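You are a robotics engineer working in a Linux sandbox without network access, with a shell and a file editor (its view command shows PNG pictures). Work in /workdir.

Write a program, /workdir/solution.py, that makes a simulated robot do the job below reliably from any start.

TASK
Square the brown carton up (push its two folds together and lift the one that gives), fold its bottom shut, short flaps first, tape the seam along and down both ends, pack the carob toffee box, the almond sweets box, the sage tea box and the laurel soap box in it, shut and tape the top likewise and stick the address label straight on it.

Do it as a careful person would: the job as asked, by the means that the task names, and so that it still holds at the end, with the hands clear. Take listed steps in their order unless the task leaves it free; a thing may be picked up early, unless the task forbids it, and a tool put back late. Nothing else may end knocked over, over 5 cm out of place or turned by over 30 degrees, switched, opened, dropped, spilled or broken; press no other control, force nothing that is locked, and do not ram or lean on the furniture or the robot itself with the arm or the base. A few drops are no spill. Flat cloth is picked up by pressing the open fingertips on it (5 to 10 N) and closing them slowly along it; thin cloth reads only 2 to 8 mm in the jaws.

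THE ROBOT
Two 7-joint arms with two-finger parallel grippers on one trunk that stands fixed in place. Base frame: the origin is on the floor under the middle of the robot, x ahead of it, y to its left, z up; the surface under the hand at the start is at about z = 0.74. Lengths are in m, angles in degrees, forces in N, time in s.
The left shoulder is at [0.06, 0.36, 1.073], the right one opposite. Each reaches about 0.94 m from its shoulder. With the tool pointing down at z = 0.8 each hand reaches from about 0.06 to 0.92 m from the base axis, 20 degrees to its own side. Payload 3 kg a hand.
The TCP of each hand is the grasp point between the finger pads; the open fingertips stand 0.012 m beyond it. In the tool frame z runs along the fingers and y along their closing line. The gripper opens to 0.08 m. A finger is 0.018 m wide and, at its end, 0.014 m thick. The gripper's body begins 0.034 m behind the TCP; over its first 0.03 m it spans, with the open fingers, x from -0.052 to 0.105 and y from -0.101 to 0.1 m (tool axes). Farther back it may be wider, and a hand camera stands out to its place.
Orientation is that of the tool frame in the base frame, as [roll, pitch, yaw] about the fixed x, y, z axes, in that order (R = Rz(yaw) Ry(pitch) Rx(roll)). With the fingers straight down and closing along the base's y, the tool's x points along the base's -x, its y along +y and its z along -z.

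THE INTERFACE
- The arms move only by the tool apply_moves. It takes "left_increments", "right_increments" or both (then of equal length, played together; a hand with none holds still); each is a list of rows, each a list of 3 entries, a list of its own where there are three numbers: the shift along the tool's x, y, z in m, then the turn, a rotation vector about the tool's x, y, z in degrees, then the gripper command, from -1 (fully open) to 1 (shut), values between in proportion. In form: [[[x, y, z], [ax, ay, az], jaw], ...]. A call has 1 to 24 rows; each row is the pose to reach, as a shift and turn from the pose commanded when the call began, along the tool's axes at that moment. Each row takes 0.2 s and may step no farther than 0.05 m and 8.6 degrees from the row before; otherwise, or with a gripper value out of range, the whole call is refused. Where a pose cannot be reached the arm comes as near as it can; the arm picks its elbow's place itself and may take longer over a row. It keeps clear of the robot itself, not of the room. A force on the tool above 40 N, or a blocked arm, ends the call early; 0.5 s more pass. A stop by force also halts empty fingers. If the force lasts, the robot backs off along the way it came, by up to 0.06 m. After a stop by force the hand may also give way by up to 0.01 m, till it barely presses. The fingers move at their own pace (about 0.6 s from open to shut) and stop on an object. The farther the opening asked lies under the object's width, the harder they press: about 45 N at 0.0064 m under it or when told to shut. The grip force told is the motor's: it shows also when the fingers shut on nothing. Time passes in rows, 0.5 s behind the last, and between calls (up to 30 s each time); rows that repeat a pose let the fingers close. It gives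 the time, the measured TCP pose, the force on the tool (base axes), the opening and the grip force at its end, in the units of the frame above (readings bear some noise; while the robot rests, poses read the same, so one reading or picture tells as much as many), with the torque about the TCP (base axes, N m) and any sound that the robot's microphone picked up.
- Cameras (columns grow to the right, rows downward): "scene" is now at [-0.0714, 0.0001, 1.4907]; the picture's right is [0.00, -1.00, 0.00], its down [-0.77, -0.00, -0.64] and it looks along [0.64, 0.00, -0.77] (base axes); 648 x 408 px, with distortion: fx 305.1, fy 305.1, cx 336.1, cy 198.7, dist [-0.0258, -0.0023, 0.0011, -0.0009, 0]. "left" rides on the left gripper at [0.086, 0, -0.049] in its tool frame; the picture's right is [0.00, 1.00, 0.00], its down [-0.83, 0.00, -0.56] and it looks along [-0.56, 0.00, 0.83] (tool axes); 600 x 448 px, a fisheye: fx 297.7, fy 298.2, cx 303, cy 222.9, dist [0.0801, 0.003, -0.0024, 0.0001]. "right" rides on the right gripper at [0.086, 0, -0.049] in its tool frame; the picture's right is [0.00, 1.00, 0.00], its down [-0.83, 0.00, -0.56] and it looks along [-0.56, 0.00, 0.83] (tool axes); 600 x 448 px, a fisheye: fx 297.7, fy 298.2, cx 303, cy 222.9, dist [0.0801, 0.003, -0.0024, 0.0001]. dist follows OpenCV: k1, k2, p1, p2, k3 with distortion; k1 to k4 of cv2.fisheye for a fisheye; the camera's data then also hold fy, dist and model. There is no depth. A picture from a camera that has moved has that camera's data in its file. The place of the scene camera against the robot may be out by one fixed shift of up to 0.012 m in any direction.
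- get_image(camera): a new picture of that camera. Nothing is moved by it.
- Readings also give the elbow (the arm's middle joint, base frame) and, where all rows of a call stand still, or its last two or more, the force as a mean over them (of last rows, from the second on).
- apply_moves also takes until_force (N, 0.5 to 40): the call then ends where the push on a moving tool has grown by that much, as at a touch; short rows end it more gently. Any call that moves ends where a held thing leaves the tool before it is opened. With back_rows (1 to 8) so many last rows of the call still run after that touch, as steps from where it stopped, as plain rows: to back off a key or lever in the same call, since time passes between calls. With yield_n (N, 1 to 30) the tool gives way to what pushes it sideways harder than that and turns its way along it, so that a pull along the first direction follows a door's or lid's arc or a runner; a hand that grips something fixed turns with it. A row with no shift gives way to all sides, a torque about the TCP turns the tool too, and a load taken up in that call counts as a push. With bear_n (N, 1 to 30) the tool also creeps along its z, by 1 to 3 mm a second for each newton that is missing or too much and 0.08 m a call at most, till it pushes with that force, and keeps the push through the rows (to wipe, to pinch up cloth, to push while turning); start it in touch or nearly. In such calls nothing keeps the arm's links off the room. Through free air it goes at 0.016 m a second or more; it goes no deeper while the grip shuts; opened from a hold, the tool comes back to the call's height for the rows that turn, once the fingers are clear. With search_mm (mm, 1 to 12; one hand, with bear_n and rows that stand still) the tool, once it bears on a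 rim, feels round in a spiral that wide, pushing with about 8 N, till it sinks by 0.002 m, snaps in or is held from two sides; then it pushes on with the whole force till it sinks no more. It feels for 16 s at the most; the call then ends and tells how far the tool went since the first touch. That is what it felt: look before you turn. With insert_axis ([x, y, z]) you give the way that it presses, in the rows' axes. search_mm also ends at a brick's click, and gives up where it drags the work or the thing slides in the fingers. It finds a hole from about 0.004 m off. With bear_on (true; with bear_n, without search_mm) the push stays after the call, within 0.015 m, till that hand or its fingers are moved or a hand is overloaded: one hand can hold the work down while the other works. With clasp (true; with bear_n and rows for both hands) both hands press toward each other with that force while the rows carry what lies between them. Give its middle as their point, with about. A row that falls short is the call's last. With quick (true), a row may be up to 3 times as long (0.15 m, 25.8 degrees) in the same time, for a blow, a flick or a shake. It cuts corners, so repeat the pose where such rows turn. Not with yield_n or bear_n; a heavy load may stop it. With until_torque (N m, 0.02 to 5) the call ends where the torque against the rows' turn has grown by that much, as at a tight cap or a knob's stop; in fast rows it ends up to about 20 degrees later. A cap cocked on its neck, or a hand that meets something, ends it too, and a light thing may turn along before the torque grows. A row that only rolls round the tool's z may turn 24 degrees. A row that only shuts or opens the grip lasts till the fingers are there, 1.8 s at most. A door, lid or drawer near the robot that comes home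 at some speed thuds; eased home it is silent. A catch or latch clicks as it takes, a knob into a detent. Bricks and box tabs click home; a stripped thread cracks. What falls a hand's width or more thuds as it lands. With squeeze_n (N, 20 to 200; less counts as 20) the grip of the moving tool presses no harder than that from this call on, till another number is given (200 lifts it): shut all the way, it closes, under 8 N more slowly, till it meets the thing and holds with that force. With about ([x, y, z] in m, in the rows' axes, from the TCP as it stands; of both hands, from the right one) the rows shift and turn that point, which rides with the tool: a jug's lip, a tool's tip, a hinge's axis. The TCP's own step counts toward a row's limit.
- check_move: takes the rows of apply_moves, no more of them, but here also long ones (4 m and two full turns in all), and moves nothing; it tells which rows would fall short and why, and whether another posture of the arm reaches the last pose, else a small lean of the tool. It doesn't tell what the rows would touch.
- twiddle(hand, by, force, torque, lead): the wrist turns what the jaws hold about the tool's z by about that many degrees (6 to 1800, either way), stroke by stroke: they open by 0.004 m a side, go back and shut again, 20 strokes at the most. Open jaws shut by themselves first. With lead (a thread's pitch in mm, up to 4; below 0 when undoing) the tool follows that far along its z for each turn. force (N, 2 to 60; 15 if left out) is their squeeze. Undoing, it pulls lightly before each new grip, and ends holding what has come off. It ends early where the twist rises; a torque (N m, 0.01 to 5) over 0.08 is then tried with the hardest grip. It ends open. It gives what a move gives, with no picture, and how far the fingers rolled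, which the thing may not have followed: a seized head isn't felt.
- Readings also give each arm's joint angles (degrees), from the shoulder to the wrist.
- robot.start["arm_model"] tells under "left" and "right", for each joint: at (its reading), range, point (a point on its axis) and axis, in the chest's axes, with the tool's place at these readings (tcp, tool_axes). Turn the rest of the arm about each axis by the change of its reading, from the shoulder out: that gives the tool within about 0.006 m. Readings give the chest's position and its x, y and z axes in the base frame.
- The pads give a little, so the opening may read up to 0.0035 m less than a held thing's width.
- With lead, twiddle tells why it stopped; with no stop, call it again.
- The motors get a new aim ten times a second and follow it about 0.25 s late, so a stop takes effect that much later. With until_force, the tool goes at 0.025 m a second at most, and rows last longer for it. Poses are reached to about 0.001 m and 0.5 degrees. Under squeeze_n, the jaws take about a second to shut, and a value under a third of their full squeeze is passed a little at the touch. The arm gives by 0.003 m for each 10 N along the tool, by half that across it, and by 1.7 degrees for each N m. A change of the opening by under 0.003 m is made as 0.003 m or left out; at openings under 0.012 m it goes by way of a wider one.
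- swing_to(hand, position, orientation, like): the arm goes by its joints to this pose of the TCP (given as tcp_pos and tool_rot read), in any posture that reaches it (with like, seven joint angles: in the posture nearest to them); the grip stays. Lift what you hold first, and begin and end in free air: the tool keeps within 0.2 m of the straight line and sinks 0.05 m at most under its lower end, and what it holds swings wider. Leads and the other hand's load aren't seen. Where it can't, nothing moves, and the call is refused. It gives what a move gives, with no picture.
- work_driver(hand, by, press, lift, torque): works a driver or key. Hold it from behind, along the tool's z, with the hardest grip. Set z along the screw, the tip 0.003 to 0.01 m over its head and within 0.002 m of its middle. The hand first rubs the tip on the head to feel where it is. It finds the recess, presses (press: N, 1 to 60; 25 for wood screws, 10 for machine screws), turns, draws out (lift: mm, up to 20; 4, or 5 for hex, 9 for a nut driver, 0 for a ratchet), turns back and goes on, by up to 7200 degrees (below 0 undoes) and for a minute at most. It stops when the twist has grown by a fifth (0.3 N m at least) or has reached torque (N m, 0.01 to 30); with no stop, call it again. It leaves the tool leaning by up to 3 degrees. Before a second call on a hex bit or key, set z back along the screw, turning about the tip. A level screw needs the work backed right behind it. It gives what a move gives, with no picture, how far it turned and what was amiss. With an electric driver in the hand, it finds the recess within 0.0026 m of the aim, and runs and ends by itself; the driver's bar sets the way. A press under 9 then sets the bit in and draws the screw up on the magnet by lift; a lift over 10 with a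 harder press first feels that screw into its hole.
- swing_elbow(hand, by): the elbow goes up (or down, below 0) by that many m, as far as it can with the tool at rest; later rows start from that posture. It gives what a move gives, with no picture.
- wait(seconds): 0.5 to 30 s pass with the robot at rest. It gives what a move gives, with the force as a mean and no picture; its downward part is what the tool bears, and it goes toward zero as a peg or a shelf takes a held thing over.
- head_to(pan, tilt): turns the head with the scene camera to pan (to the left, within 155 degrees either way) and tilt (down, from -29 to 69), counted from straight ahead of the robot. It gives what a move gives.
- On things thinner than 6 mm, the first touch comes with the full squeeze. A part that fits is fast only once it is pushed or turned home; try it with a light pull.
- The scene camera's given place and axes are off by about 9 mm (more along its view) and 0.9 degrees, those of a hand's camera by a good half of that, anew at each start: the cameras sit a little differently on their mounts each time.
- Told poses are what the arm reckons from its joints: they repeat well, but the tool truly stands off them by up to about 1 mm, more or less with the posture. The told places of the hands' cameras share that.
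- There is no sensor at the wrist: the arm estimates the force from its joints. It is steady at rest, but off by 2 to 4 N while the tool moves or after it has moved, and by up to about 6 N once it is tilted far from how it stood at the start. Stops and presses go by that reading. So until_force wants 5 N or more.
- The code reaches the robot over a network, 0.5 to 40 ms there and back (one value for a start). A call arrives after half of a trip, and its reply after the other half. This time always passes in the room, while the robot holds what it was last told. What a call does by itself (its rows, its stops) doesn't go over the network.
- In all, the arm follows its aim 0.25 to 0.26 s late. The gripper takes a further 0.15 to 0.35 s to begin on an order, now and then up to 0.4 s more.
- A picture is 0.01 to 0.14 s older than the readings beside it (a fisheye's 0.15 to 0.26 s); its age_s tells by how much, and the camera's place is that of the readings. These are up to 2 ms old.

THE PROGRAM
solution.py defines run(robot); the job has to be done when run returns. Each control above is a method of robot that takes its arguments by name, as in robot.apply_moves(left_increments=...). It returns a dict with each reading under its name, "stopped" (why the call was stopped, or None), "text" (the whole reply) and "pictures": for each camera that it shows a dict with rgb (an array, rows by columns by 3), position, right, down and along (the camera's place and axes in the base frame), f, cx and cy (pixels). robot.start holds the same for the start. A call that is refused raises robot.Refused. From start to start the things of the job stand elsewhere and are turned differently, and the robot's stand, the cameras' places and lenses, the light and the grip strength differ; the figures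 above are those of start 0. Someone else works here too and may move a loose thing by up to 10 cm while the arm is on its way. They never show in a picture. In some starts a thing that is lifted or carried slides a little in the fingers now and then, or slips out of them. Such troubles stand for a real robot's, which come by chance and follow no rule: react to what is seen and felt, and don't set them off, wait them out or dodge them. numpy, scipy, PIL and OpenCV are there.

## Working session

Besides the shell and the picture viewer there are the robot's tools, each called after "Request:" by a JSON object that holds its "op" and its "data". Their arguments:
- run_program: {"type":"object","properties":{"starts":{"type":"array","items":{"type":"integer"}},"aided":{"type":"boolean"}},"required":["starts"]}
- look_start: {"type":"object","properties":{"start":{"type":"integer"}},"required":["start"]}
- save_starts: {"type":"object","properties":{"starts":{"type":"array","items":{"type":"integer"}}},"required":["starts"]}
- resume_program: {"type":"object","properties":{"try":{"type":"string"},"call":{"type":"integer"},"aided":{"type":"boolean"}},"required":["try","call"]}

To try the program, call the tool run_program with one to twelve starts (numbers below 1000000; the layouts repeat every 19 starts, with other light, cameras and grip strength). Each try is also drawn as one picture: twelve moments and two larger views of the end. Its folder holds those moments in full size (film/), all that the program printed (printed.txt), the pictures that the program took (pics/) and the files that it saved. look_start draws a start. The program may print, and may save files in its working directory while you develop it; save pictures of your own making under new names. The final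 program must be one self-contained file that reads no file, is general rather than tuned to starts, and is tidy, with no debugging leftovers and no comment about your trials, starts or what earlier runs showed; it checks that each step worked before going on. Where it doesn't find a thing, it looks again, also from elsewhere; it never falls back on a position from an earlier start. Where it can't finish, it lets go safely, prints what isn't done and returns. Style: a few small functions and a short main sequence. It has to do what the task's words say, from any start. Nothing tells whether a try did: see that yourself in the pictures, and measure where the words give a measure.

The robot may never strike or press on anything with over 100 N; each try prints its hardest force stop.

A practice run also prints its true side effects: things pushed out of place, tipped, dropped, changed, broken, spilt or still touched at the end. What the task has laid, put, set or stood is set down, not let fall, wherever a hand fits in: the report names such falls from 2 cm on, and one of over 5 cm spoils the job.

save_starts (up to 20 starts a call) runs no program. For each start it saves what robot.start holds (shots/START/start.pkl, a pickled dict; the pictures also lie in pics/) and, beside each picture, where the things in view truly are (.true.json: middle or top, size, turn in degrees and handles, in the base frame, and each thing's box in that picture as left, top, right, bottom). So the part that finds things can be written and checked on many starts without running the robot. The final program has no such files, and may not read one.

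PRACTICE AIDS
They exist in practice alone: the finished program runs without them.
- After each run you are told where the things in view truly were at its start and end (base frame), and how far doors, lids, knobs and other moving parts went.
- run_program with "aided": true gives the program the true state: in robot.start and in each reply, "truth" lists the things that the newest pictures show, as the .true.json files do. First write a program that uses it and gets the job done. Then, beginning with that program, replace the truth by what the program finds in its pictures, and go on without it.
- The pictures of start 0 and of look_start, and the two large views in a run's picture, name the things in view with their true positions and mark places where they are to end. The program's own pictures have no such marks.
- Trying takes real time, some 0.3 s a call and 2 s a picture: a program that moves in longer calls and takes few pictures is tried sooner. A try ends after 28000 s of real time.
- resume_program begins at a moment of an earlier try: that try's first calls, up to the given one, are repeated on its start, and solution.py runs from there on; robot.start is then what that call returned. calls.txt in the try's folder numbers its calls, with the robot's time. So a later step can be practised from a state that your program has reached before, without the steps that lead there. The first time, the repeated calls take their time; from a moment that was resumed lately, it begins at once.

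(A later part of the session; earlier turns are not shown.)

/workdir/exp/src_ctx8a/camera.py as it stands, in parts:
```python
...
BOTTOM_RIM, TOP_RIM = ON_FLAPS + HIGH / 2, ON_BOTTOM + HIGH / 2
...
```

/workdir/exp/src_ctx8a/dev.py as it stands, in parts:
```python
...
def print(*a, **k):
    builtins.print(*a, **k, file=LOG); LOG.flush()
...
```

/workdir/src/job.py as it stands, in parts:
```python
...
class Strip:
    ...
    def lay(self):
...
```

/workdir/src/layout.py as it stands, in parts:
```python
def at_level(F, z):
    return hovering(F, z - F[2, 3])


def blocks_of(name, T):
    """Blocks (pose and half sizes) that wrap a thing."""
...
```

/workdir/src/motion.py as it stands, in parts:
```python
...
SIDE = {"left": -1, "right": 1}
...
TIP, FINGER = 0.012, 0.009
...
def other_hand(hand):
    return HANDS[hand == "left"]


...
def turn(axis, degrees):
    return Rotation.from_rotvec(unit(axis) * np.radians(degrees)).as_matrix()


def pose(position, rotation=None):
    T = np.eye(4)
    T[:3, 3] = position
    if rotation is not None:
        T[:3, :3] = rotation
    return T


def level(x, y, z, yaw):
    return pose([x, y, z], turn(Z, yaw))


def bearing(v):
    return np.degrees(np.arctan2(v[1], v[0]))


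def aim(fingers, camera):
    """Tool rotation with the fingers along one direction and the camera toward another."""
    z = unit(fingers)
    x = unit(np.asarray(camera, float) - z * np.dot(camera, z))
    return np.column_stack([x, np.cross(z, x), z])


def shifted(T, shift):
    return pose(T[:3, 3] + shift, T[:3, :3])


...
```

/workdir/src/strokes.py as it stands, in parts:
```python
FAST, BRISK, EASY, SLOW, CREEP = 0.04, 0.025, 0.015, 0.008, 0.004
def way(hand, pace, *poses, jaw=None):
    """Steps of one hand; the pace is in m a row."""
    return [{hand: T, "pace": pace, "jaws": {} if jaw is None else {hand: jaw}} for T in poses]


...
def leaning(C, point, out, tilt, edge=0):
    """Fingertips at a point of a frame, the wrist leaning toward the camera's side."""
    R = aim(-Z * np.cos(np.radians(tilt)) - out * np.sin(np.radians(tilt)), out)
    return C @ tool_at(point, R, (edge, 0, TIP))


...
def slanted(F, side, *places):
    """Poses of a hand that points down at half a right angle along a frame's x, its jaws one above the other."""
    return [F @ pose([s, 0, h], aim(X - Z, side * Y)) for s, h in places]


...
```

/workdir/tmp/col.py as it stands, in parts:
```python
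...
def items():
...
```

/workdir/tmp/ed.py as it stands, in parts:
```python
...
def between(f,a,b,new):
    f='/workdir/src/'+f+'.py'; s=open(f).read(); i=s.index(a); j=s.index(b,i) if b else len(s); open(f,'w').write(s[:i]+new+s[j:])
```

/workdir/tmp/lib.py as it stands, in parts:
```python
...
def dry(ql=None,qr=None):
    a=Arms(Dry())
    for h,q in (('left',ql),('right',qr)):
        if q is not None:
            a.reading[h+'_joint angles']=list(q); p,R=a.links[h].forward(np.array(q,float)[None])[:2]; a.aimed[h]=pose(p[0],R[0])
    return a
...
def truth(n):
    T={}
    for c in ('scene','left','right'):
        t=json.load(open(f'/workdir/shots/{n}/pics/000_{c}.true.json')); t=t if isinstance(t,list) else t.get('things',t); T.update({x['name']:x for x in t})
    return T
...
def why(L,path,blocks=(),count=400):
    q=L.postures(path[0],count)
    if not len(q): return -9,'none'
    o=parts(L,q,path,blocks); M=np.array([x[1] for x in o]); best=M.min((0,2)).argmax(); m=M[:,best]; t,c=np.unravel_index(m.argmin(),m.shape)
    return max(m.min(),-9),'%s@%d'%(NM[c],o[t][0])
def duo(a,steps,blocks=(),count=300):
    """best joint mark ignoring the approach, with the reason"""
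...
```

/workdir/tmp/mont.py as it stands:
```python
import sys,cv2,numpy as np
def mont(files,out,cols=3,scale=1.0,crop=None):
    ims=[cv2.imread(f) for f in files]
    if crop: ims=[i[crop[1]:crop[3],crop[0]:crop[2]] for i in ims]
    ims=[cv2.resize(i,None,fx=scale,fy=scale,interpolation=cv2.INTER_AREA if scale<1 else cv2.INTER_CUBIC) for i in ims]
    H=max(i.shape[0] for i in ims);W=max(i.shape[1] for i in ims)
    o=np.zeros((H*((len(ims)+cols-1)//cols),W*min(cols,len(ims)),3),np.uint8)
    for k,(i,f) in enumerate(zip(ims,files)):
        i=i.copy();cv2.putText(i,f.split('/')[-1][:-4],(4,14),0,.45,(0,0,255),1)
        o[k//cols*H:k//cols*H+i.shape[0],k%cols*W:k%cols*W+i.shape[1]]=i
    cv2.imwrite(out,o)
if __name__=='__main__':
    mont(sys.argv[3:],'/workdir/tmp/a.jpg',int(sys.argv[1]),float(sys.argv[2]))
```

```bash
cd /workdir && python3 - <<'E'
exec(open('/workdir/tmp/lib.py').read())
T=truth(5)
for k,v in T.items(): print(k,{a:b for a,b in v.items() if a not in('box','name')})
E
ls runs/051*/ runs/051*/pics; cat runs/051*/log.txt | cut -c1-220 | tail -50; ls tmp/*.png tmp/*.jpg | head -30
```

```text
brown carton {'centre': [0.362, -0.209, 0.742], 'size': [0.2, 0.091, 0.004], 'yaw': -68.0, 'tilt': 0, 'foot_top_z': [0.74, 0.743]}
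carob toffee box {'centre': [0.306, 0.054, 0.756], 'size': [0.08, 0.05, 0.032], 'yaw': 44.0, 'tilt': 0, 'foot_top_z': [0.74, 0.772]}
brown carton inside {'top': [0.326, -0.223, 0.818], 'size': [0.188, 0.138], 'yaw': -68.0}
almond sweets box {'centre': [0.49, 0.23, 0.758], 'size': [0.08, 0.052, 0.036], 'yaw': 71.0, 'tilt': 0, 'foot_top_z': [0.74, 0.776]}
sage tea box {'centre': [0.429, -0.015, 0.76], 'size': [0.07, 0.048, 0.04], 'yaw': 95.0, 'tilt': 0, 'foot_top_z': [0.74, 0.78]}
laurel soap box {'centre': [0.456, 0.093, 0.755], 'size': [0.075, 0.05, 0.03], 'yaw': 122.0, 'tilt': 0, 'foot_top_z': [0.74, 0.77]}
address label {'centre': [0.593, 0.069, 0.815], 'size': [0.076, 0.114, 0.0], 'yaw': -79.0, 'tilt': 0, 'foot_top_z': [0.814, 0.816]}
label feeder {'centre': [0.619, 0.074, 0.777], 'size': [0.12, 0.118, 0.075], 'yaw': -79.0, 'tilt': 0, 'foot_top_z': [0.74, 0.815]}
brown carton back top flap {'centre': [0.496, -0.316, 0.751], 'handles': [[0.524, -0.305, 0.751]], 'moves': 'turns', 'axis': [-0.38, 0.93, 0.0], 'pivot': [0.461, -0.33, 0.751], 'now': 0.0, 'shut_open': [90.0, 0.0]}
brown carton back wall {'centre': [0.419, -0.348, 0.751], 'moves': 'turns', 'axis': [-0.93, -0.38, 0.0], 'pivot': [0.456, -0.44, 0.749], 'now': 178.0, 'shut_open': [90.0, 0.0]}
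brown carton front top flap {'centre': [0.44, -0.177, 0.742], 'handles': [[0.468, -0.166, 0.742]], 'moves': 'turns', 'axis': [0.38, -0.93, 0.0], 'pivot': [0.405, -0.191, 0.742], 'now': 0.0, 'shut_open': [90.0, 0.0]}
brown carton left top flap {'centre': [0.427, -0.155, 0.748], 'handles': [[0.455, -0.144, 0.748]], 'moves': 'turns', 'axis': [-0.38, 0.93, -0.03], 'pivot': [0.392, -0.17, 0.748], 'now': 0.0, 'shut_open': [90.0, 0.0]}
brown carton left wall {'centre': [0.353, -0.185, 0.748], 'moves': 'turns', 'axis': [-0.93, -0.38, 0.0], 'pivot': [0.381, -0.255, 0.749], 'now': 2.0, 'shut_open': [90.0, 0.0]}
brown carton back bottom flap {'centre': [0.341, -0.379, 0.751], 'handles': [[0.325, -0.42, 0.751]], 'moves': 'turns', 'axis': [0.38, -0.93, 0.0], 'pivot': [0.376, -0.365, 0.751], 'now': 0.0, 'shut_open': [90.0, 0.0]}
red tape gun {'centre': [0.459, -0.529, 0.769], 'size': [0.307, 0.125, 0.058], 'yaw': 6.0, 'tilt': 0, 'foot_top_z': [0.74, 0.798], 'handles': [[0.368, -0.556, 0.769]]}
brown carton front bottom flap {'centre': [0.285, -0.24, 0.742], 'handles': [[0.245, -0.221, 0.742]], 'moves': 'turns', 'axis': [-0.38, 0.93, 0.0], 'pivot': [0.32, -0.226, 0.742], 'now': 0.0, 'shut_open': [90.0, 0.0]}
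runs/051_start4/:
calls.txt
film
film.png
log.pkl
log.txt
pics
printed.txt
solution.py

runs/051_start4/pics:
392_left.json
392_left.png
403_right.json
403_right.png
407_left.json
407_left.png
409_left.json
409_left.png
411_left.json
411_left.png
415_right.json
415_right.png
#1 644s wait L[0.432 0.131 0.965] F[-0.2 0.3 -0.7] w0 R[0.470 -0.070 0.899] F[-0.7 -1.7 0.4] w80 bt90.3 bw90.1 ft90.3 lt90.0 lw89.9 rt90.0 rw89.9
1 0.036 (np.float64(0.9987358574840072), np.float64(0.8512680557733404), np.float64(0.5405625735377722))
1 -0.036 (np.float64(0.4843879478625829), np.float64(0.4912197500899841), np.float64(0.5405695219677837))
-1 0.036 (np.float64(0.9944094410973464), np.float64(0.9976966655246571), np.float64(-0.7406910927249573))
-1 -0.036 (np.float64(0.9951888305182396), np.float64(0.9979102942173479), np.float64(-0.8285695207740819))
ready [1.   0.85 0.54] [('r', array([ 12., -37.,   7., 148.,  19.,  52., -41.])), ('l', array([ 29.,  18.,   6.,  92.,  44.,  79., -17.]))]
#2 648s apply R[0.469 -0.071 1.137] F[-0.9 -0.6 0.7] w30 bt90.3 bw90.1 ft90.3 lt90.0 lw89.9 rt90.0 rw89.9
#3 653s swing R[0.437 -0.193 1.137] F[-1.4 -0.5 -0.8] w30 bt90.3 bw90.1 ft90.3 lt90.0 lw89.9 rt90.0 rw89.9
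#4 654s apply R[0.437 -0.194 0.988] F[-1.7 -0.3 1.0] w30 bt90.3 bw90.1 ft90.3 lt90.0 lw89.9 rt90.0 rw89.9
#5 656s apply L[0.432 0.131 1.137] F[-1.1 1.0 -0.8] w0 bt90.3 bw90.1 ft90.3 lt90.0 lw89.9 rt90.0 rw89.9
#6 661s swing L[0.507 -0.110 1.137] F[0.3 -0.3 -1.9] w0 bt90.3 bw90.1 ft90.3 lt90.0 lw89.9 rt90.0 rw89.9
#7 662s apply L[0.507 -0.110 0.995] F[0.8 0.5 -0.6] w0 bt90.3 bw90.1 ft90.3 lt90.0 lw89.9 rt90.0 rw89.9
   label [ 0.0211 -0.0013  0.112 ] 140.0 57 [0.901, 0.994]
#8 664s apply L[0.506 -0.111 0.929] F[0.8 0.2 -0.2] w0 bt90.3 bw90.1 ft90.3 lt90.0 lw89.9 rt90.0 rw89.9
   label [ 0.0218 -0.0021  0.048 ] 140.0 56 [0.837, 0.929]
#9 667s apply L[0.529 -0.083 0.862] F[-2.6 -2.6 9.7] w0 bt90.3 bw90.1 ft90.3 lt90.0 lw89.9 rt90.0 rw89.9
   label [ 0.0041 -0.0012  0.013 ] 140.0 0 [0.834, 0.861]
#10 pic right bt90.3 bw90.1 ft90.3 lt90.0 lw89.9 rt90.0 rw89.9
#11 669s apply R[0.475 -0.149 0.879] F[-1.2 -1.4 0.9] w30 bt90.3 bw90.1 ft90.3 lt90.0 lw89.9 rt90.0 rw89.9
#12 671s apply R[0.476 -0.149 0.850] F[-1.5 -1.4 5.8] w30 bt90.3 bw90.1 ft90.3 lt90.0 lw89.9 rt90.0 rw89.9
   label [ 0.0041 -0.0012  0.013 ] 140.0 0 [0.834, 0.861]
#13 673s apply L[0.529 -0.083 0.863] F[0.7 -1.0 0.8] w14 bt90.3 bw90.1 ft90.3 lt90.0 lw89.9 rt90.0 rw89.9
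   label [ 0.0019 -0.0017  0.01  ] 140.0 0 [0.834, 0.856]
#14 pic left bt90.3 bw90.1 ft90.3 lt90.0 lw89.9 rt90.0 rw89.9
#15 675s apply L[0.547 -0.062 0.861] F[1.1 -3.0 -0.1] w14 bt90.3 bw90.1 ft90.3 lt90.0 lw89.9 rt90.0 rw89.9
   label [-0.0009 -0.0015  0.    ] 140.0 0 [0.834, 0.836]
#16 pic left bt90.3 bw90.1 ft90.3 lt90.0 lw89.9 rt90.0 rw89.9
#17 678s apply L[0.582 -0.020 0.995] F[0.3 -0.8 -2.1] w14 bt90.3 bw90.1 ft90.3 lt90.0 lw89.9 rt90.0 rw89.9
   label [-0.0009 -0.0015  0.    ] 140.0 0 [0.834, 0.836]
#18 pic left bt90.3 bw90.1 ft90.3 lt90.0 lw89.9 rt90.0 rw89.9
#19 681s apply R[0.534 -0.080 0.850] F[-2.4 -3.9 3.0] w30 bt90.3 bw90.1 ft90.3 lt90.0 lw89.9 rt90.0 rw89.9
#20 683s apply R[0.501 -0.118 0.969] F[-1.6 -2.4 -1.0] w30 bt90.3 bw90.1 ft90.3 lt89.9 lw89.9 rt90.0 rw89.9
   label [-0.0676 -0.0091  0.    ] 156.0 0 [0.834, 0.836]
#21 pic right bt90.3 bw90.1 ft90.3 lt89.9 lw89.9 rt90.0 rw89.9
END 21
tmp/a.jpg
tmp/b.jpg
tmp/ov0.png
tmp/ov1.png
tmp/ov2.png
tmp/ov3.png
tmp/q0.png
tmp/q1.png
tmp/q12.png
tmp/q3.png
tmp/q5.png
tmp/q6.png
```

```bash
cd /workdir; python3 tmp/mont.py 3 0.75 runs/051_start4/pics/{392_left,403_right,407_left,409_left,411_left,415_right}.png
```

```text
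(no output)
```

View /workdir/tmp/a.jpg

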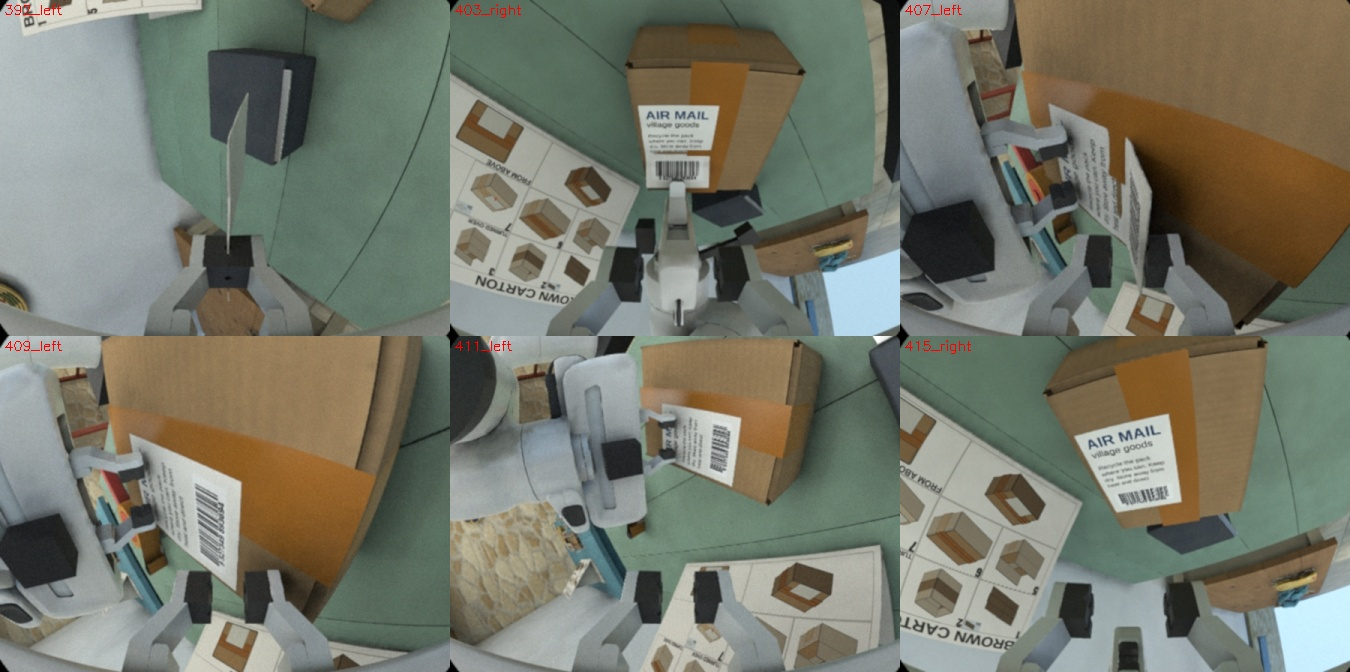

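```bash
cd /workdir && ls runs/002_start2/pics | head -20; python3 - <<'E'
import cv2,glob
ims=[]
for f in sorted(glob.glob('/workdir/runs/002_start2/pics/*.png')):
    if '000_' in f: continue
    ims.append(f)
print(ims)
im=cv2.imread('/workdir/runs/051_start4/pics/415_right.png')[170:448,0:250]
cv2.imwrite('/workdir/tmp/a.jpg',cv2.resize(im,None,fx=3.5,fy=3.5,interpolation=cv2.INTER_CUBIC))
E
```

```text
000_left.json
000_left.png
000_right.json
000_right.png
000_scene.json
000_scene.png
002_right.json
002_right.png
004_right.json
004_right.png
006_right.json
006_right.png
009_right.json
009_right.png
011_right.json
011_right.png
013_right.json
013_right.png
016_right.json
016_right.png
['/workdir/runs/002_start2/pics/002_right.png', '/workdir/runs/002_start2/pics/004_right.png', '/workdir/runs/002_start2/pics/006_right.png', '/workdir/runs/002_start2/pics/009_right.png', '/workdir/runs/002_start2/pics/011_right.png', '/workdir/runs/002_start2/pics/013_right.png', '/workdir/runs/002_start2/pics/016_right.png', '/workdir/runs/002_start2/pics/018_right.png', '/workdir/runs/002_start2/pics/020_left.png', '/workdir/runs/002_start2/pics/023_left.png', '/workdir/runs/002_start2/pics/025_left.png']
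```

View /workdir/tmp/a.jpg

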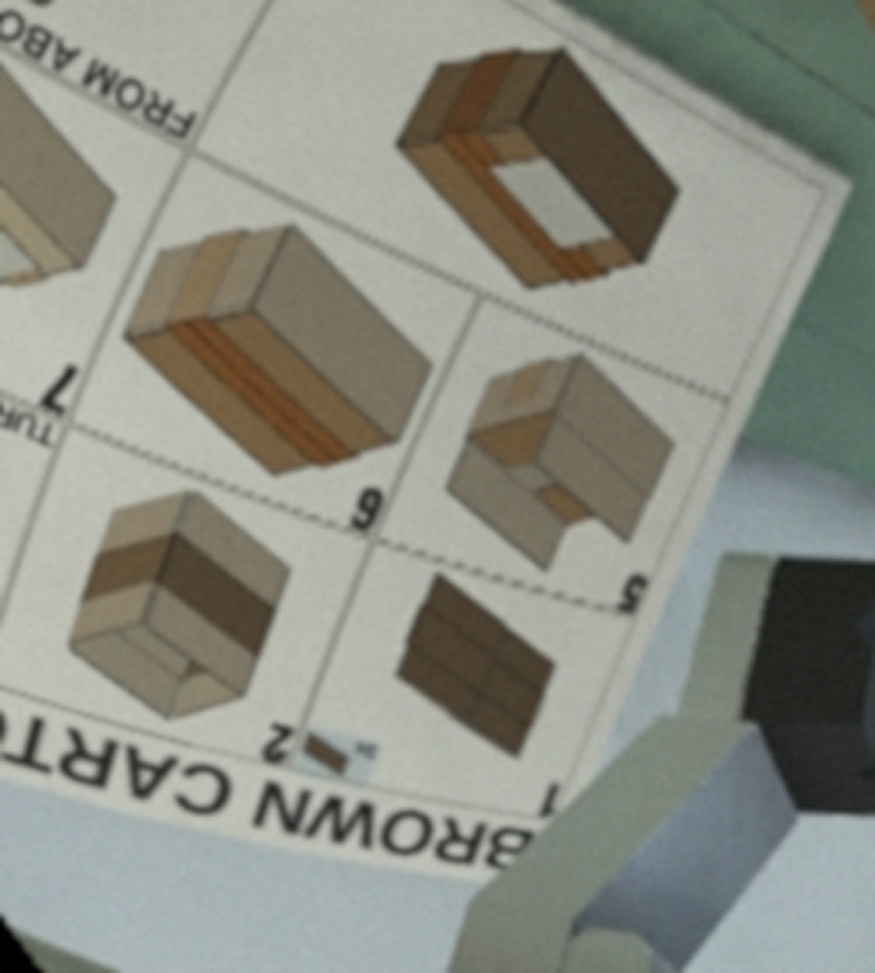

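```bash
cd /workdir && python3 tmp/mont.py 4 0.55 runs/002_start2/pics/0{02,04,06,09,11,13,16,18}_right.png
```

```text
(no output)
```

View /workdir/tmp/a.jpg

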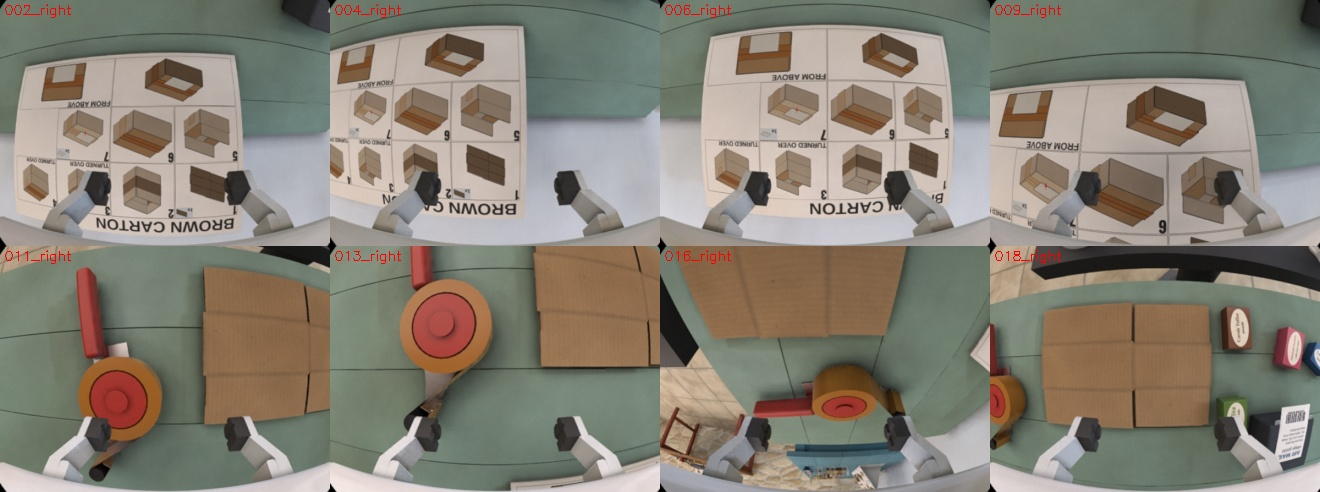

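```bash
cd /workdir && cat > tmp/lb2.py <<'E'
exec(open('/workdir/tmp/lib.py').read())
a=dry()
def dabbing(hand, F, askew, tilt, *spots):
    def at(s, h):
        return leaning(F, [s, 0, h], turn(Z,askew)@X, tilt, FINGER)
    dabs = sum((way(hand, EASY, at(s, 0.02)) + way(hand, CREEP, at(s, -0.002)) + way(hand, EASY, at(s, 0.02)) for s in spots), [])
    return way(hand, FAST, at(0.085, 0.12), jaw=0.03) + dabs + way(hand, BRISK, at(0.04, 0.12))
def sticking(hand, F, side,askew,tilt):
    poses = slanted(F, side, (-0.016, 0.16), (-0.016, 0.098), (-0.034, 0.069), (-0.046, 0.045), (-0.049, 0.03), (-0.078, 0.027), (-0.11, 0.06), (-0.15, 0.15))
    dabs = dabbing(other_hand(hand), F, askew,tilt,0.04, 0, -0.04)
    return (way(hand, EASY, *poses[:2]) + dabs[:1] + way(hand, SLOW, *poses[2:5]) + dabs[1:3] + way(hand, CREEP, poses[4], jaw=0.014)
            + way(hand, CREEP, poses[5]) + way(hand, BRISK, *poses[6:]) + dabs[3:])
for x,y,ask in eval(sys.argv[1]):
    W=level(x,y,TOP_RIM,211-280*(x-.46)+ask); print('W',x,y,round(bearing(W[:,0])%360),end=': ')
    for hand,yaw in (('left',0),('right',0),('left',180),('right',180)):
        res=[]
        for side in (1,-1):
          for n in (.036,-.036):
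            for askew,tilt in ((0,15),(35,15),(-35,15)):
                m,w=duo(a,sticking(hand,W@level(0,n,.002,yaw),side,askew,tilt),count=120); res.append((round(float(m),2),side,n,askew,w))
        res.sort(reverse=True); print(hand[0],yaw,res[0],sum(r[0]>.15 for r in res),end=' | ',flush=True)
        if res[0][0]>.5 : break
    print()
E
(OMP_NUM_THREADS=1 python3 tmp/lb2.py "[(.38,-.1,0),(.38,-.22,6),(.41,-.175,-6),(.42,-.28,0),(.42,-.06,6)]" > tmp/o1.txt &  OMP_NUM_THREADS=1 python3 tmp/lb2.py "[(.46,-.17,0),(.46,-.28,6),(.46,-.06,0),(.5,-.17,0),(.5,-.26,6),(.52,-.1,0)]" > tmp/o2.txt; wait); cat tmp/o1.txt tmp/o2.txt; python3 - <<'E'
exec(open('/workdir/tmp/lib.py').read())
for n in range(19):
    try: W,O=pickle.load(open(f'/workdir/tmp/WO{n}.pkl','rb')); print(n,W[:2,3],round(bearing(W[:,0])%360),end=' ; ')
    except Exception as e: pass
E
```

```text
W 0.38 -0.1 233: l 0 (0.54, 1, 0.036, 35, 'b@7:16-20') 12 | 
W 0.38 -0.22 239: l 0 (0.54, 1, 0.036, 35, 'b@7:16-20') 6 | 
W 0.41 -0.175 219: l 0 (0.54, 1, 0.036, 35, 'b@7:16-20') 10 | 
W 0.42 -0.28 222: l 0 (0.54, 1, 0.036, 35, 'b@7:16-20') 6 | 
W 0.42 -0.06 228: l 0 (0.54, 1, 0.036, 35, 'b@7:16-20') 12 | 
W 0.46 -0.17 211: l 0 (0.54, 1, 0.036, 35, 'b@7:16-20') 12 | 
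W 0.46 -0.28 217: l 0 (0.52, 1, -0.036, 35, 'r:j4@7') 6 | 
W 0.46 -0.06 211: l 0 (0.54, 1, 0.036, 35, 'b@7:16-20') 12 | 
W 0.5 -0.17 200: l 0 (-8.89, 1, -0.036, 35, 'l:miss@12') 0 | r 0 (-0.54, -1, 0.036, 35, 'r:miss@12') 0 | l 180 (-0.09, 1, -0.036, -35, 'b@19:16-9') 0 | r 180 (0.06, -1, -0.036, 35, 'r:j5@10') 0 | 
W 0.5 -0.26 206: l 0 (-9.0, 1, 0.036, 35, 'l:miss@12') 0 | r 0 (-0.49, 1, -0.036, -35, 'b@20:11-5') 0 | l 180 (-0.61, 1, -0.036, 0, 'b@18:16-9') 0 | r 180 (0.54, 1, 0.036, 35, 'b@7:20-16') 2 | 
W 0.52 -0.1 194: l 0 (-9.0, 1, 0.036, 35, 'l:miss@12') 0 | r 0 (-9.0, 1, 0.036, 35, 'r:miss@12') 0 | l 180 (0.39, 1, -0.036, -35, 'b@19:16-9') 2 | r 180 (0.54, 1, 0.036, 35, 'b@7:20-16') 12 | 
0 [ 0.48 -0.24] 199 ; 1 [ 0.46 -0.28] 205 ; 2 [ 0.4  -0.18] 222 ; 3 [ 0.38 -0.22] 239 ; 4 [ 0.38 -0.18] 233 ; 5 [ 0.38 -0.14] 245 ; 6 [ 0.5  -0.24] 211 ; 7 [ 0.48 -0.16] 215 ; 8 [ 0.4  -0.18] 240 ; 9 [ 0.4 -0.1] 234 ; 10 [ 0.48 -0.2 ] 215 ; 11 [ 0.44 -0.2 ] 211 ; 12 [ 0.48 -0.18] 215 ; 13 [ 0.48 -0.16] 215 ; 14 [ 0.38 -0.08] 237 ; 15 [ 0.46 -0.26] 205 ; 16 [ 0.42 -0.2 ] 216 ; 17 [ 0.38 -0.18] 245 ; 18 [ 0.48 -0.16] 215 ; 
```

```bash
cd /workdir && sed -n 1,117p src/camera.py; grep -n "^def \|^class \|^[A-Z_, ]* = " src/motion.py
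```

```text
CAMERAS = (*HANDS, "scene")
HUES = [("table", 0, 0), ("grey", 0.15, 0.08), ("grey", 0.07, 0.2), ("grey", 0.2, -0.04), ("card", 0.36, -0.2), ("orange", 0.54, -0.62),
        ("red", 1.1, 0.02), ("red", 0.8, 0.03), ("carob toffee box", 0.57, -0.28), ("almond sweets box", 0.75, 0.25),
        ("laurel soap box", -0.27, 0.42), ("sage tea box", -0.1, -0.45)]


def nudge(values):
    return pose(values[:3], Rotation.from_rotvec(values[3:]).as_matrix())


class View:
    """A picture with its camera; colours are told by how they differ from the table's green."""

    def __init__(self, shot, camera, mount=np.eye(4)):
        axes = np.column_stack([shot["right"], shot["down"], shot["along"]])
        self.camera = camera
        self.told = pose(shot["position"], Rotation.from_matrix(axes).as_matrix())
        self.pose = self.told @ mount
        self.lens = np.array([[shot["f"], 0, shot["cx"]], [0, shot.get("fy", shot["f"]), shot["cy"]], [0, 0, 1]], float)
        self.dist = np.array(shot.get("dist", [0] * 5), float)
        self.model = cv2.fisheye if shot.get("model") == "fisheye" else cv2
        self.rgb = cv2.GaussianBlur(np.asarray(shot["rgb"], np.float32), (0, 0), 0.6)
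        logs = np.log(self.rgb + 8)
        hue = logs[..., ::2] - logs[..., 1:2]
        green = (hue.sum(-1) < -0.15) & (hue[..., 0] < 0.04) & (hue[..., 1] < 0.06)
        self.green = np.median(logs[green], 0) if green.any() else logs.mean((0, 1))
        self.light = (logs - self.green).min(-1)
        hue = hue - (self.green[::2] - self.green[1])
        self.kinds = np.argmin([np.hypot(hue[..., 0] - r, hue[..., 1] - b) for _, r, b in HUES], 0)
        self.card = self.outline(self.mask("card"))

    def mask(self, *names):
        return np.array([name in names for name, _, _ in HUES], np.uint8)[self.kinds]

    def pixels(self, points):
        local = (np.asarray(points, float) - self.pose[:3, 3]) @ self.pose[:3, :3]
        local[..., 2] = np.maximum(local[..., 2], 0.45 * np.linalg.norm(local[..., :2], axis=-1))
        flat = self.model.projectPoints(local.reshape(-1, 1, 3), np.zeros(3), np.zeros(3), self.lens, self.dist)[0]
        return flat.reshape(*local.shape[:-1], 2).astype(np.float32)

    def rays(self, pixels):
        """Directions of pixels in the camera's axes."""
        flat = self.model.undistortPoints(np.asarray(pixels, float).reshape(-1, 1, 2), self.lens, self.dist).reshape(-1, 2)
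        rays = np.column_stack([flat, np.ones(len(flat))])
        return rays / np.linalg.norm(rays, axis=1, keepdims=True)

    def at_height(self, rays, z):
        """Where rays meet a level plane."""
        rays, eye = rays @ self.pose[:3, :3].T, self.pose[:3, 3]
        return eye + rays * ((z - eye[2]) / np.minimum(rays[:, 2:], -0.05))

    def sample(self, image, points):
        """Values of an image at points of the base frame; 0 where they are out of view."""
        px = np.atleast_3d(self.pixels(points).T).T
        return cv2.remap(image, px, None, cv2.INTER_NEAREST).reshape(np.shape(points)[:-1])

    def outline(self, mask):
        """Rays, finer than a pixel, along which the table meets a masked thing."""
        table = cv2.medianBlur(self.mask("table"), 3)
        rows, columns = np.nonzero(table > cv2.erode(table, np.ones((3, 3))))
        soft = cv2.GaussianBlur(table.astype(np.float32), (0, 0), 2)
        normal = np.column_stack([g[rows, columns] for g in np.gradient(soft)[::-1]])
        normal /= np.linalg.norm(normal, axis=1, keepdims=True) + 1e-9
        px = (np.column_stack([columns, rows])[:, None] + np.linspace(-5, 3, 17)[:, None] * normal[:, None]).astype(np.float32)[:30000]
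        others = np.exp(self.green + [[0.36, 0, -0.2], [0.15, 0, 0.08]]) - 8
        across = np.cross(*others).astype(np.float32)
        profile = cv2.remap(self.rgb @ across / (across @ (np.exp(self.green) - 8)), px, None, cv2.INTER_LINEAR)[:, 4:]
        level = profile[:, -2:].mean(1, keepdims=True)
        good = cv2.remap(mask, px[:, :4], None, cv2.INTER_NEAREST).any(1) & (level[:, 0] > 0.4) & (profile[:, 0] < 0.3 * level[:, 0])
        share = np.clip(profile / np.maximum(level, 0.1), -0.2, 1.2).sum(1, keepdims=True)
        found = (px[:, -1] + normal[:30000] * (0.25 - 0.5 * share))[good]
        return self.rays(found[::1 + len(found) // 400]) if len(found) else np.zeros((0, 3))

    def blobs(self, mask, z):
        """Level pose, length and width of each whole patch of a mask, taken to lie at a height."""
        found = []
        for rim in cv2.findContours(mask, cv2.RETR_EXTERNAL, cv2.CHAIN_APPROX_NONE)[0]:
            if len(rim) < 20 or rim.min() < 2 or (rim.max(0) > np.array(mask.shape[::-1]) - 3).any():
                continue
            m = cv2.moments(cv2.convexHull((self.at_height(self.rays(rim), z)[:, :2] * 1000).astype(np.float32)))
            if m["m00"] > 200:
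                spreads, axes = np.linalg.eigh(np.array([[m["mu20"], m["mu11"]], [m["mu11"], m["mu02"]]]) / m["m00"])
                middle = np.array([m["m10"], m["m01"]]) / m["m00"] / 1000
                found.append((level(*middle, z, bearing(axes[:, 1])), *(0.004 * np.sqrt(np.abs(spreads[::-1])))))
        return found


def silhouette_misses(solids, eye, rays):
    """By how many pixels each ray passes outside a set of convex solids."""
    rays, misses = rays @ eye[:3, :3].T, []
    for corners in solids - eye[:3, 3]:
        flat = corners[:, :2] / np.maximum(-corners[:, 2:], 0.01)
        ring = corners[cv2.convexHull(flat.astype(np.float32), returnPoints=False)[:, 0]]
        normals = np.cross(ring, np.roll(ring, -1, 0))
        misses.append((rays @ (normals / np.linalg.norm(normals, axis=1, keepdims=True)).T).max(1))
    return 300 * np.min(misses, 0)


def fit(misses, guess, spread, scales=(12, 3, 1)):
    """Values near a guess that make most misses small."""
    values = np.array(guess, float)
    for scale in scales:
        for _ in range(5):
            now = misses(values)
            slopes = np.column_stack([(misses(values + 0.01 * s) - now) / 0.01 for s in np.diag(spread)])
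            weighted = slopes.T / (scale ** 2 + now ** 2) / 4
            values -= spread * np.linalg.solve(weighted @ slopes + np.eye(len(values)), weighted @ now + (values - guess) / spread)
    return values


ON_FLAPS, ON_END, ON_BOTTOM = 0.862, 0.844, 0.7875
BOTTOM_RIM, TOP_RIM = ON_FLAPS + HIGH / 2, ON_BOTTOM + HIGH / 2
CORNERS = np.array([[i, j, k] for i in (0, 1) for j in (0, 1) for k in (0, 1)])


8:HANDS = ("left", "right")
9:SIDE = {"left": -1, "right": 1}
10:X, Y, Z = np.eye(3)
11:TABLE = 0.74
12:TIP, FINGER = 0.012, 0.009
13:LONG, WIDE, HIGH, FLAP, CARD = 0.102, 0.077, 0.091, 0.075, 0.004
16:class Failed(Exception):
20:class GivenUp(Exception):
24:def check(worked, trouble):
29:def other_hand(hand):
33:def unit(v):
38:def turn(axis, degrees):
42:def pose(position, rotation=None):
43:    T = np.eye(4)
50:def level(x, y, z, yaw):
54:def bearing(v):
58:def aim(fingers, camera):
65:def shifted(T, shift):
69:def turned(T, point, axis, degrees):
70:    R = turn(axis, degrees)
74:def tool_at(point, R, offset=(0, 0, TIP)):
79:def gap(A, B):
85:def close(A, B, distance, angle):
89:def blend(A, B, share):
95:def leg(A, B, count):
99:def placed(T, points):
```

```bash
cd /workdir && cat tmp/ed.py; python3 - <<'E'
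exec(open('/workdir/tmp/ed.py').read())
between('strokes','def slanted(',None,'''def slanted(F, grip, *places):
    """Poses of a hand that points down at half a right angle along a frame's x, its jaws one above the other."""
    return [F @ pose([s, 0, h], aim(X - Z, Y)) @ grip for s, h in places]


def peeling(hand, L, grip):
    """Takes the label by the end that juts out from the feeder and draws it off."""
    poses = slanted(L, grip, (-0.11, 0.1), (-0.08, 0.03), (-0.049, 0.0145), (-0.085, 0.06), (-0.105, 0.15))
    return way(hand, FAST, poses[0], jaw=0.05) + way(hand, EASY, poses[1]) + way(hand, 0.006, poses[2]) + way(hand, CREEP, *poses[2:4], jaw=0) + way(hand, SLOW, poses[4])


def dabbing(hand, F, *spots):
    """Fingertips press on spots along a frame's x."""
    def at(s, h):
        return leaning(F, [s, 0, h], turn(Z, 35) @ X, 15, FINGER)
    dabs = sum((way(hand, EASY, at(s, 0.02), jaw=0.03) + way(hand, CREEP, at(s, -0.004)) + way(hand, EASY, at(s, 0.02)) for s in spots), [])
    return way(hand, FAST, at(0.1, 0.13), jaw=0.08) + dabs + way(hand, BRISK, at(0.04, 0.13), jaw=0.08)


def sticking(hand, F, grip):
    """One hand trails the label onto a frame, the other presses its far end down, then the rest of it."""
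    poses = slanted(F, grip, (-0.016, 0.125), (-0.016, 0.098), (-0.034, 0.069), (-0.046, 0.045), (-0.049, 0.03), (-0.078, 0.027), (-0.088, 0.06))
    aside = shifted(poses[-1], 0.12 * Z - 0.17 * SIDE[hand] * Y)
    dabs = dabbing(other_hand(hand), F, 0.04, 0, -0.04)
    return (way(hand, EASY, poses[0]) + dabs[:1] + way(hand, SLOW, *poses[1:5]) + dabs[1:3] + way(hand, CREEP, *poses[4:6], jaw=0.014)
            + way(hand, BRISK, poses[6], aside) + dabs[3:])
''')
E
cat > tmp/lb3.py <<'E'
exec(open('/workdir/tmp/lib.py').read())
a=dry(); L=pickle.load(open('tmp/lay.pkl','rb'))
for n in map(int,sys.argv[1:]):
    W=pickle.load(open(f'tmp/WO{n}.pkl','rb'))[0]; W=at_level(W,TOP_RIM); th=L[n]['things']; bl=[b for k in ('leaflet','label','tape gun') if k in th for b in blocks_of(k,th[k])]
    print(n,'W',W[:2,3],round(bearing(W[:,0])%360),'L',th['label'][:2,3],round(bearing(th['label'][:,0])),end=': ')
    for hand,yaw in (('left',0),('right',180),('left',180)):
        res=[]
        for side in (0,180):
          g=pose([0,0,0],turn(Z,side)); p=why(a.links[hand],[s[hand] for s in peeling(hand,th['label'],g)],bl[:1]+bl[3:],120)
          for k in (.036,-.036):
                m,w=duo(a,sticking(hand,W@level(0,k,.002,yaw),g),bl,count=120); res.append((round(float(min(m,p[0])),2),side,k,w if m<p[0] else 'peel '+p[1]))
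        res.sort(reverse=True); print(hand[0],yaw,res[0],sum(r[0]>.15 for r in res),end=' | ',flush=True)
        if res[0][0]>.4 : break
    print()
E
(OMP_NUM_THREADS=1 python3 tmp/lb3.py 0 1 2 3 4 5 6 7 8 9 > tmp/o1.txt &  OMP_NUM_THREADS=1 python3 tmp/lb3.py 10 11 12 13 14 15 16 17 18 > tmp/o2.txt; wait); cat tmp/o1.txt tmp/o2.txt
```

```text
def sub(f,a,b):
    f='/workdir/src/'+f+'.py'; s=open(f).read(); assert a in s,(f,a); open(f,'w').write(s.replace(a,b))
def between(f,a,b,new):
    f='/workdir/src/'+f+'.py'; s=open(f).read(); i=s.index(a); j=s.index(b,i) if b else len(s); open(f,'w').write(s[:i]+new+s[j:])
0 W [ 0.48 -0.24] 199 L [0.648 0.   ] -26: l 0 (0.54, 180, -0.036, 'b@7:13-20') 2 | 
1 W [ 0.46 -0.28] 205 L [ 0.669 -0.047] -1: l 0 (0.34, 180, -0.036, 'r:j4@7') 2 | r 180 (0.05, 180, 0.036, 'r:j6@12') 0 | l 180 (-0.42, 0, 0.036, 'b@11:9-1') 0 | 
2 W [ 0.4  -0.18] 222 L [0.535 0.08 ] 0: l 0 (0.39, 180, 0.036, 'r:j4@7') 2 | r 180 (-5.15, 180, 0.036, 'r:miss@12') 0 | l 180 (-0.54, 0, 0.036, 'b@11:9-1') 0 | 
3 W [ 0.38 -0.22] 239 L [0.535 0.08 ] 0: l 0 (0.54, 180, 0.036, 'b@7:13-20') 2 | 
4 W [ 0.38 -0.18] 233 L [0.535 0.13 ] 0: l 0 (0.49, 180, 0.036, 'r:j4@7') 2 | 
5 W [ 0.38 -0.14] 245 L [0.593 0.069] 11: l 0 (0.54, 180, 0.036, 'b@7:13-20') 4 | 
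6 W [ 0.5  -0.24] 211 L [ 0.75  -0.031] 9: l 0 (0.54, 180, -0.036, 'b@7:13-20') 2 | 
7 W [ 0.48 -0.16] 215 L [0.635 0.08 ] 0: l 0 (0.54, 180, 0.036, 'b@7:13-20') 4 | 
8 W [ 0.4  -0.18] 240 L [0.605 0.061] 3: l 0 (0.54, 180, 0.036, 'b@7:13-20') 4 | 
9 W [ 0.4 -0.1] 234 L [0.586 0.231] -11: l 0 (0.54, 180, 0.036, 'b@7:13-20') 4 | 
10 W [ 0.48 -0.2 ] 215 L [0.631 0.048] 16: l 0 (0.54, 180, 0.036, 'b@7:13-20') 4 | 
11 W [ 0.44 -0.2 ] 211 L [0.59  0.021] 8: l 0 (0.54, 180, 0.036, 'b@7:13-20') 4 | 
12 W [ 0.48 -0.18] 215 L [0.684 0.038] -14: l 0 (0.54, 180, 0.036, 'b@7:13-20') 4 | 
13 W [ 0.48 -0.16] 215 L [0.599 0.181] 1: l 0 (0.54, 180, 0.036, 'b@7:13-20') 4 | 
14 W [ 0.38 -0.08] 237 L [0.547 0.091] -18: l 0 (0.48, 180, -0.036, 'r:j4@7') 4 | 
15 W [ 0.46 -0.26] 205 L [ 0.586 -0.063] 0: l 0 (0.38, 180, -0.036, 'r:j4@7') 2 | r 180 (0.07, 180, 0.036, 'r:j6@12') 0 | l 180 (-0.22, 0, 0.036, 'b@11:9-1') 0 | 
16 W [ 0.42 -0.2 ] 216 L [0.493 0.287] 33: l 0 (0.47, 180, 0.036, 'r:j4@7') 2 | 
17 W [ 0.38 -0.18] 245 L [ 0.558 -0.043] -13: l 0 (0.48, 180, 0.036, 'l:hand@10') 2 | 
18 W [ 0.48 -0.16] 215 L [0.695 0.067] -26: l 0 (0.54, 180, 0.036, 'b@7:13-20') 4 | 
```

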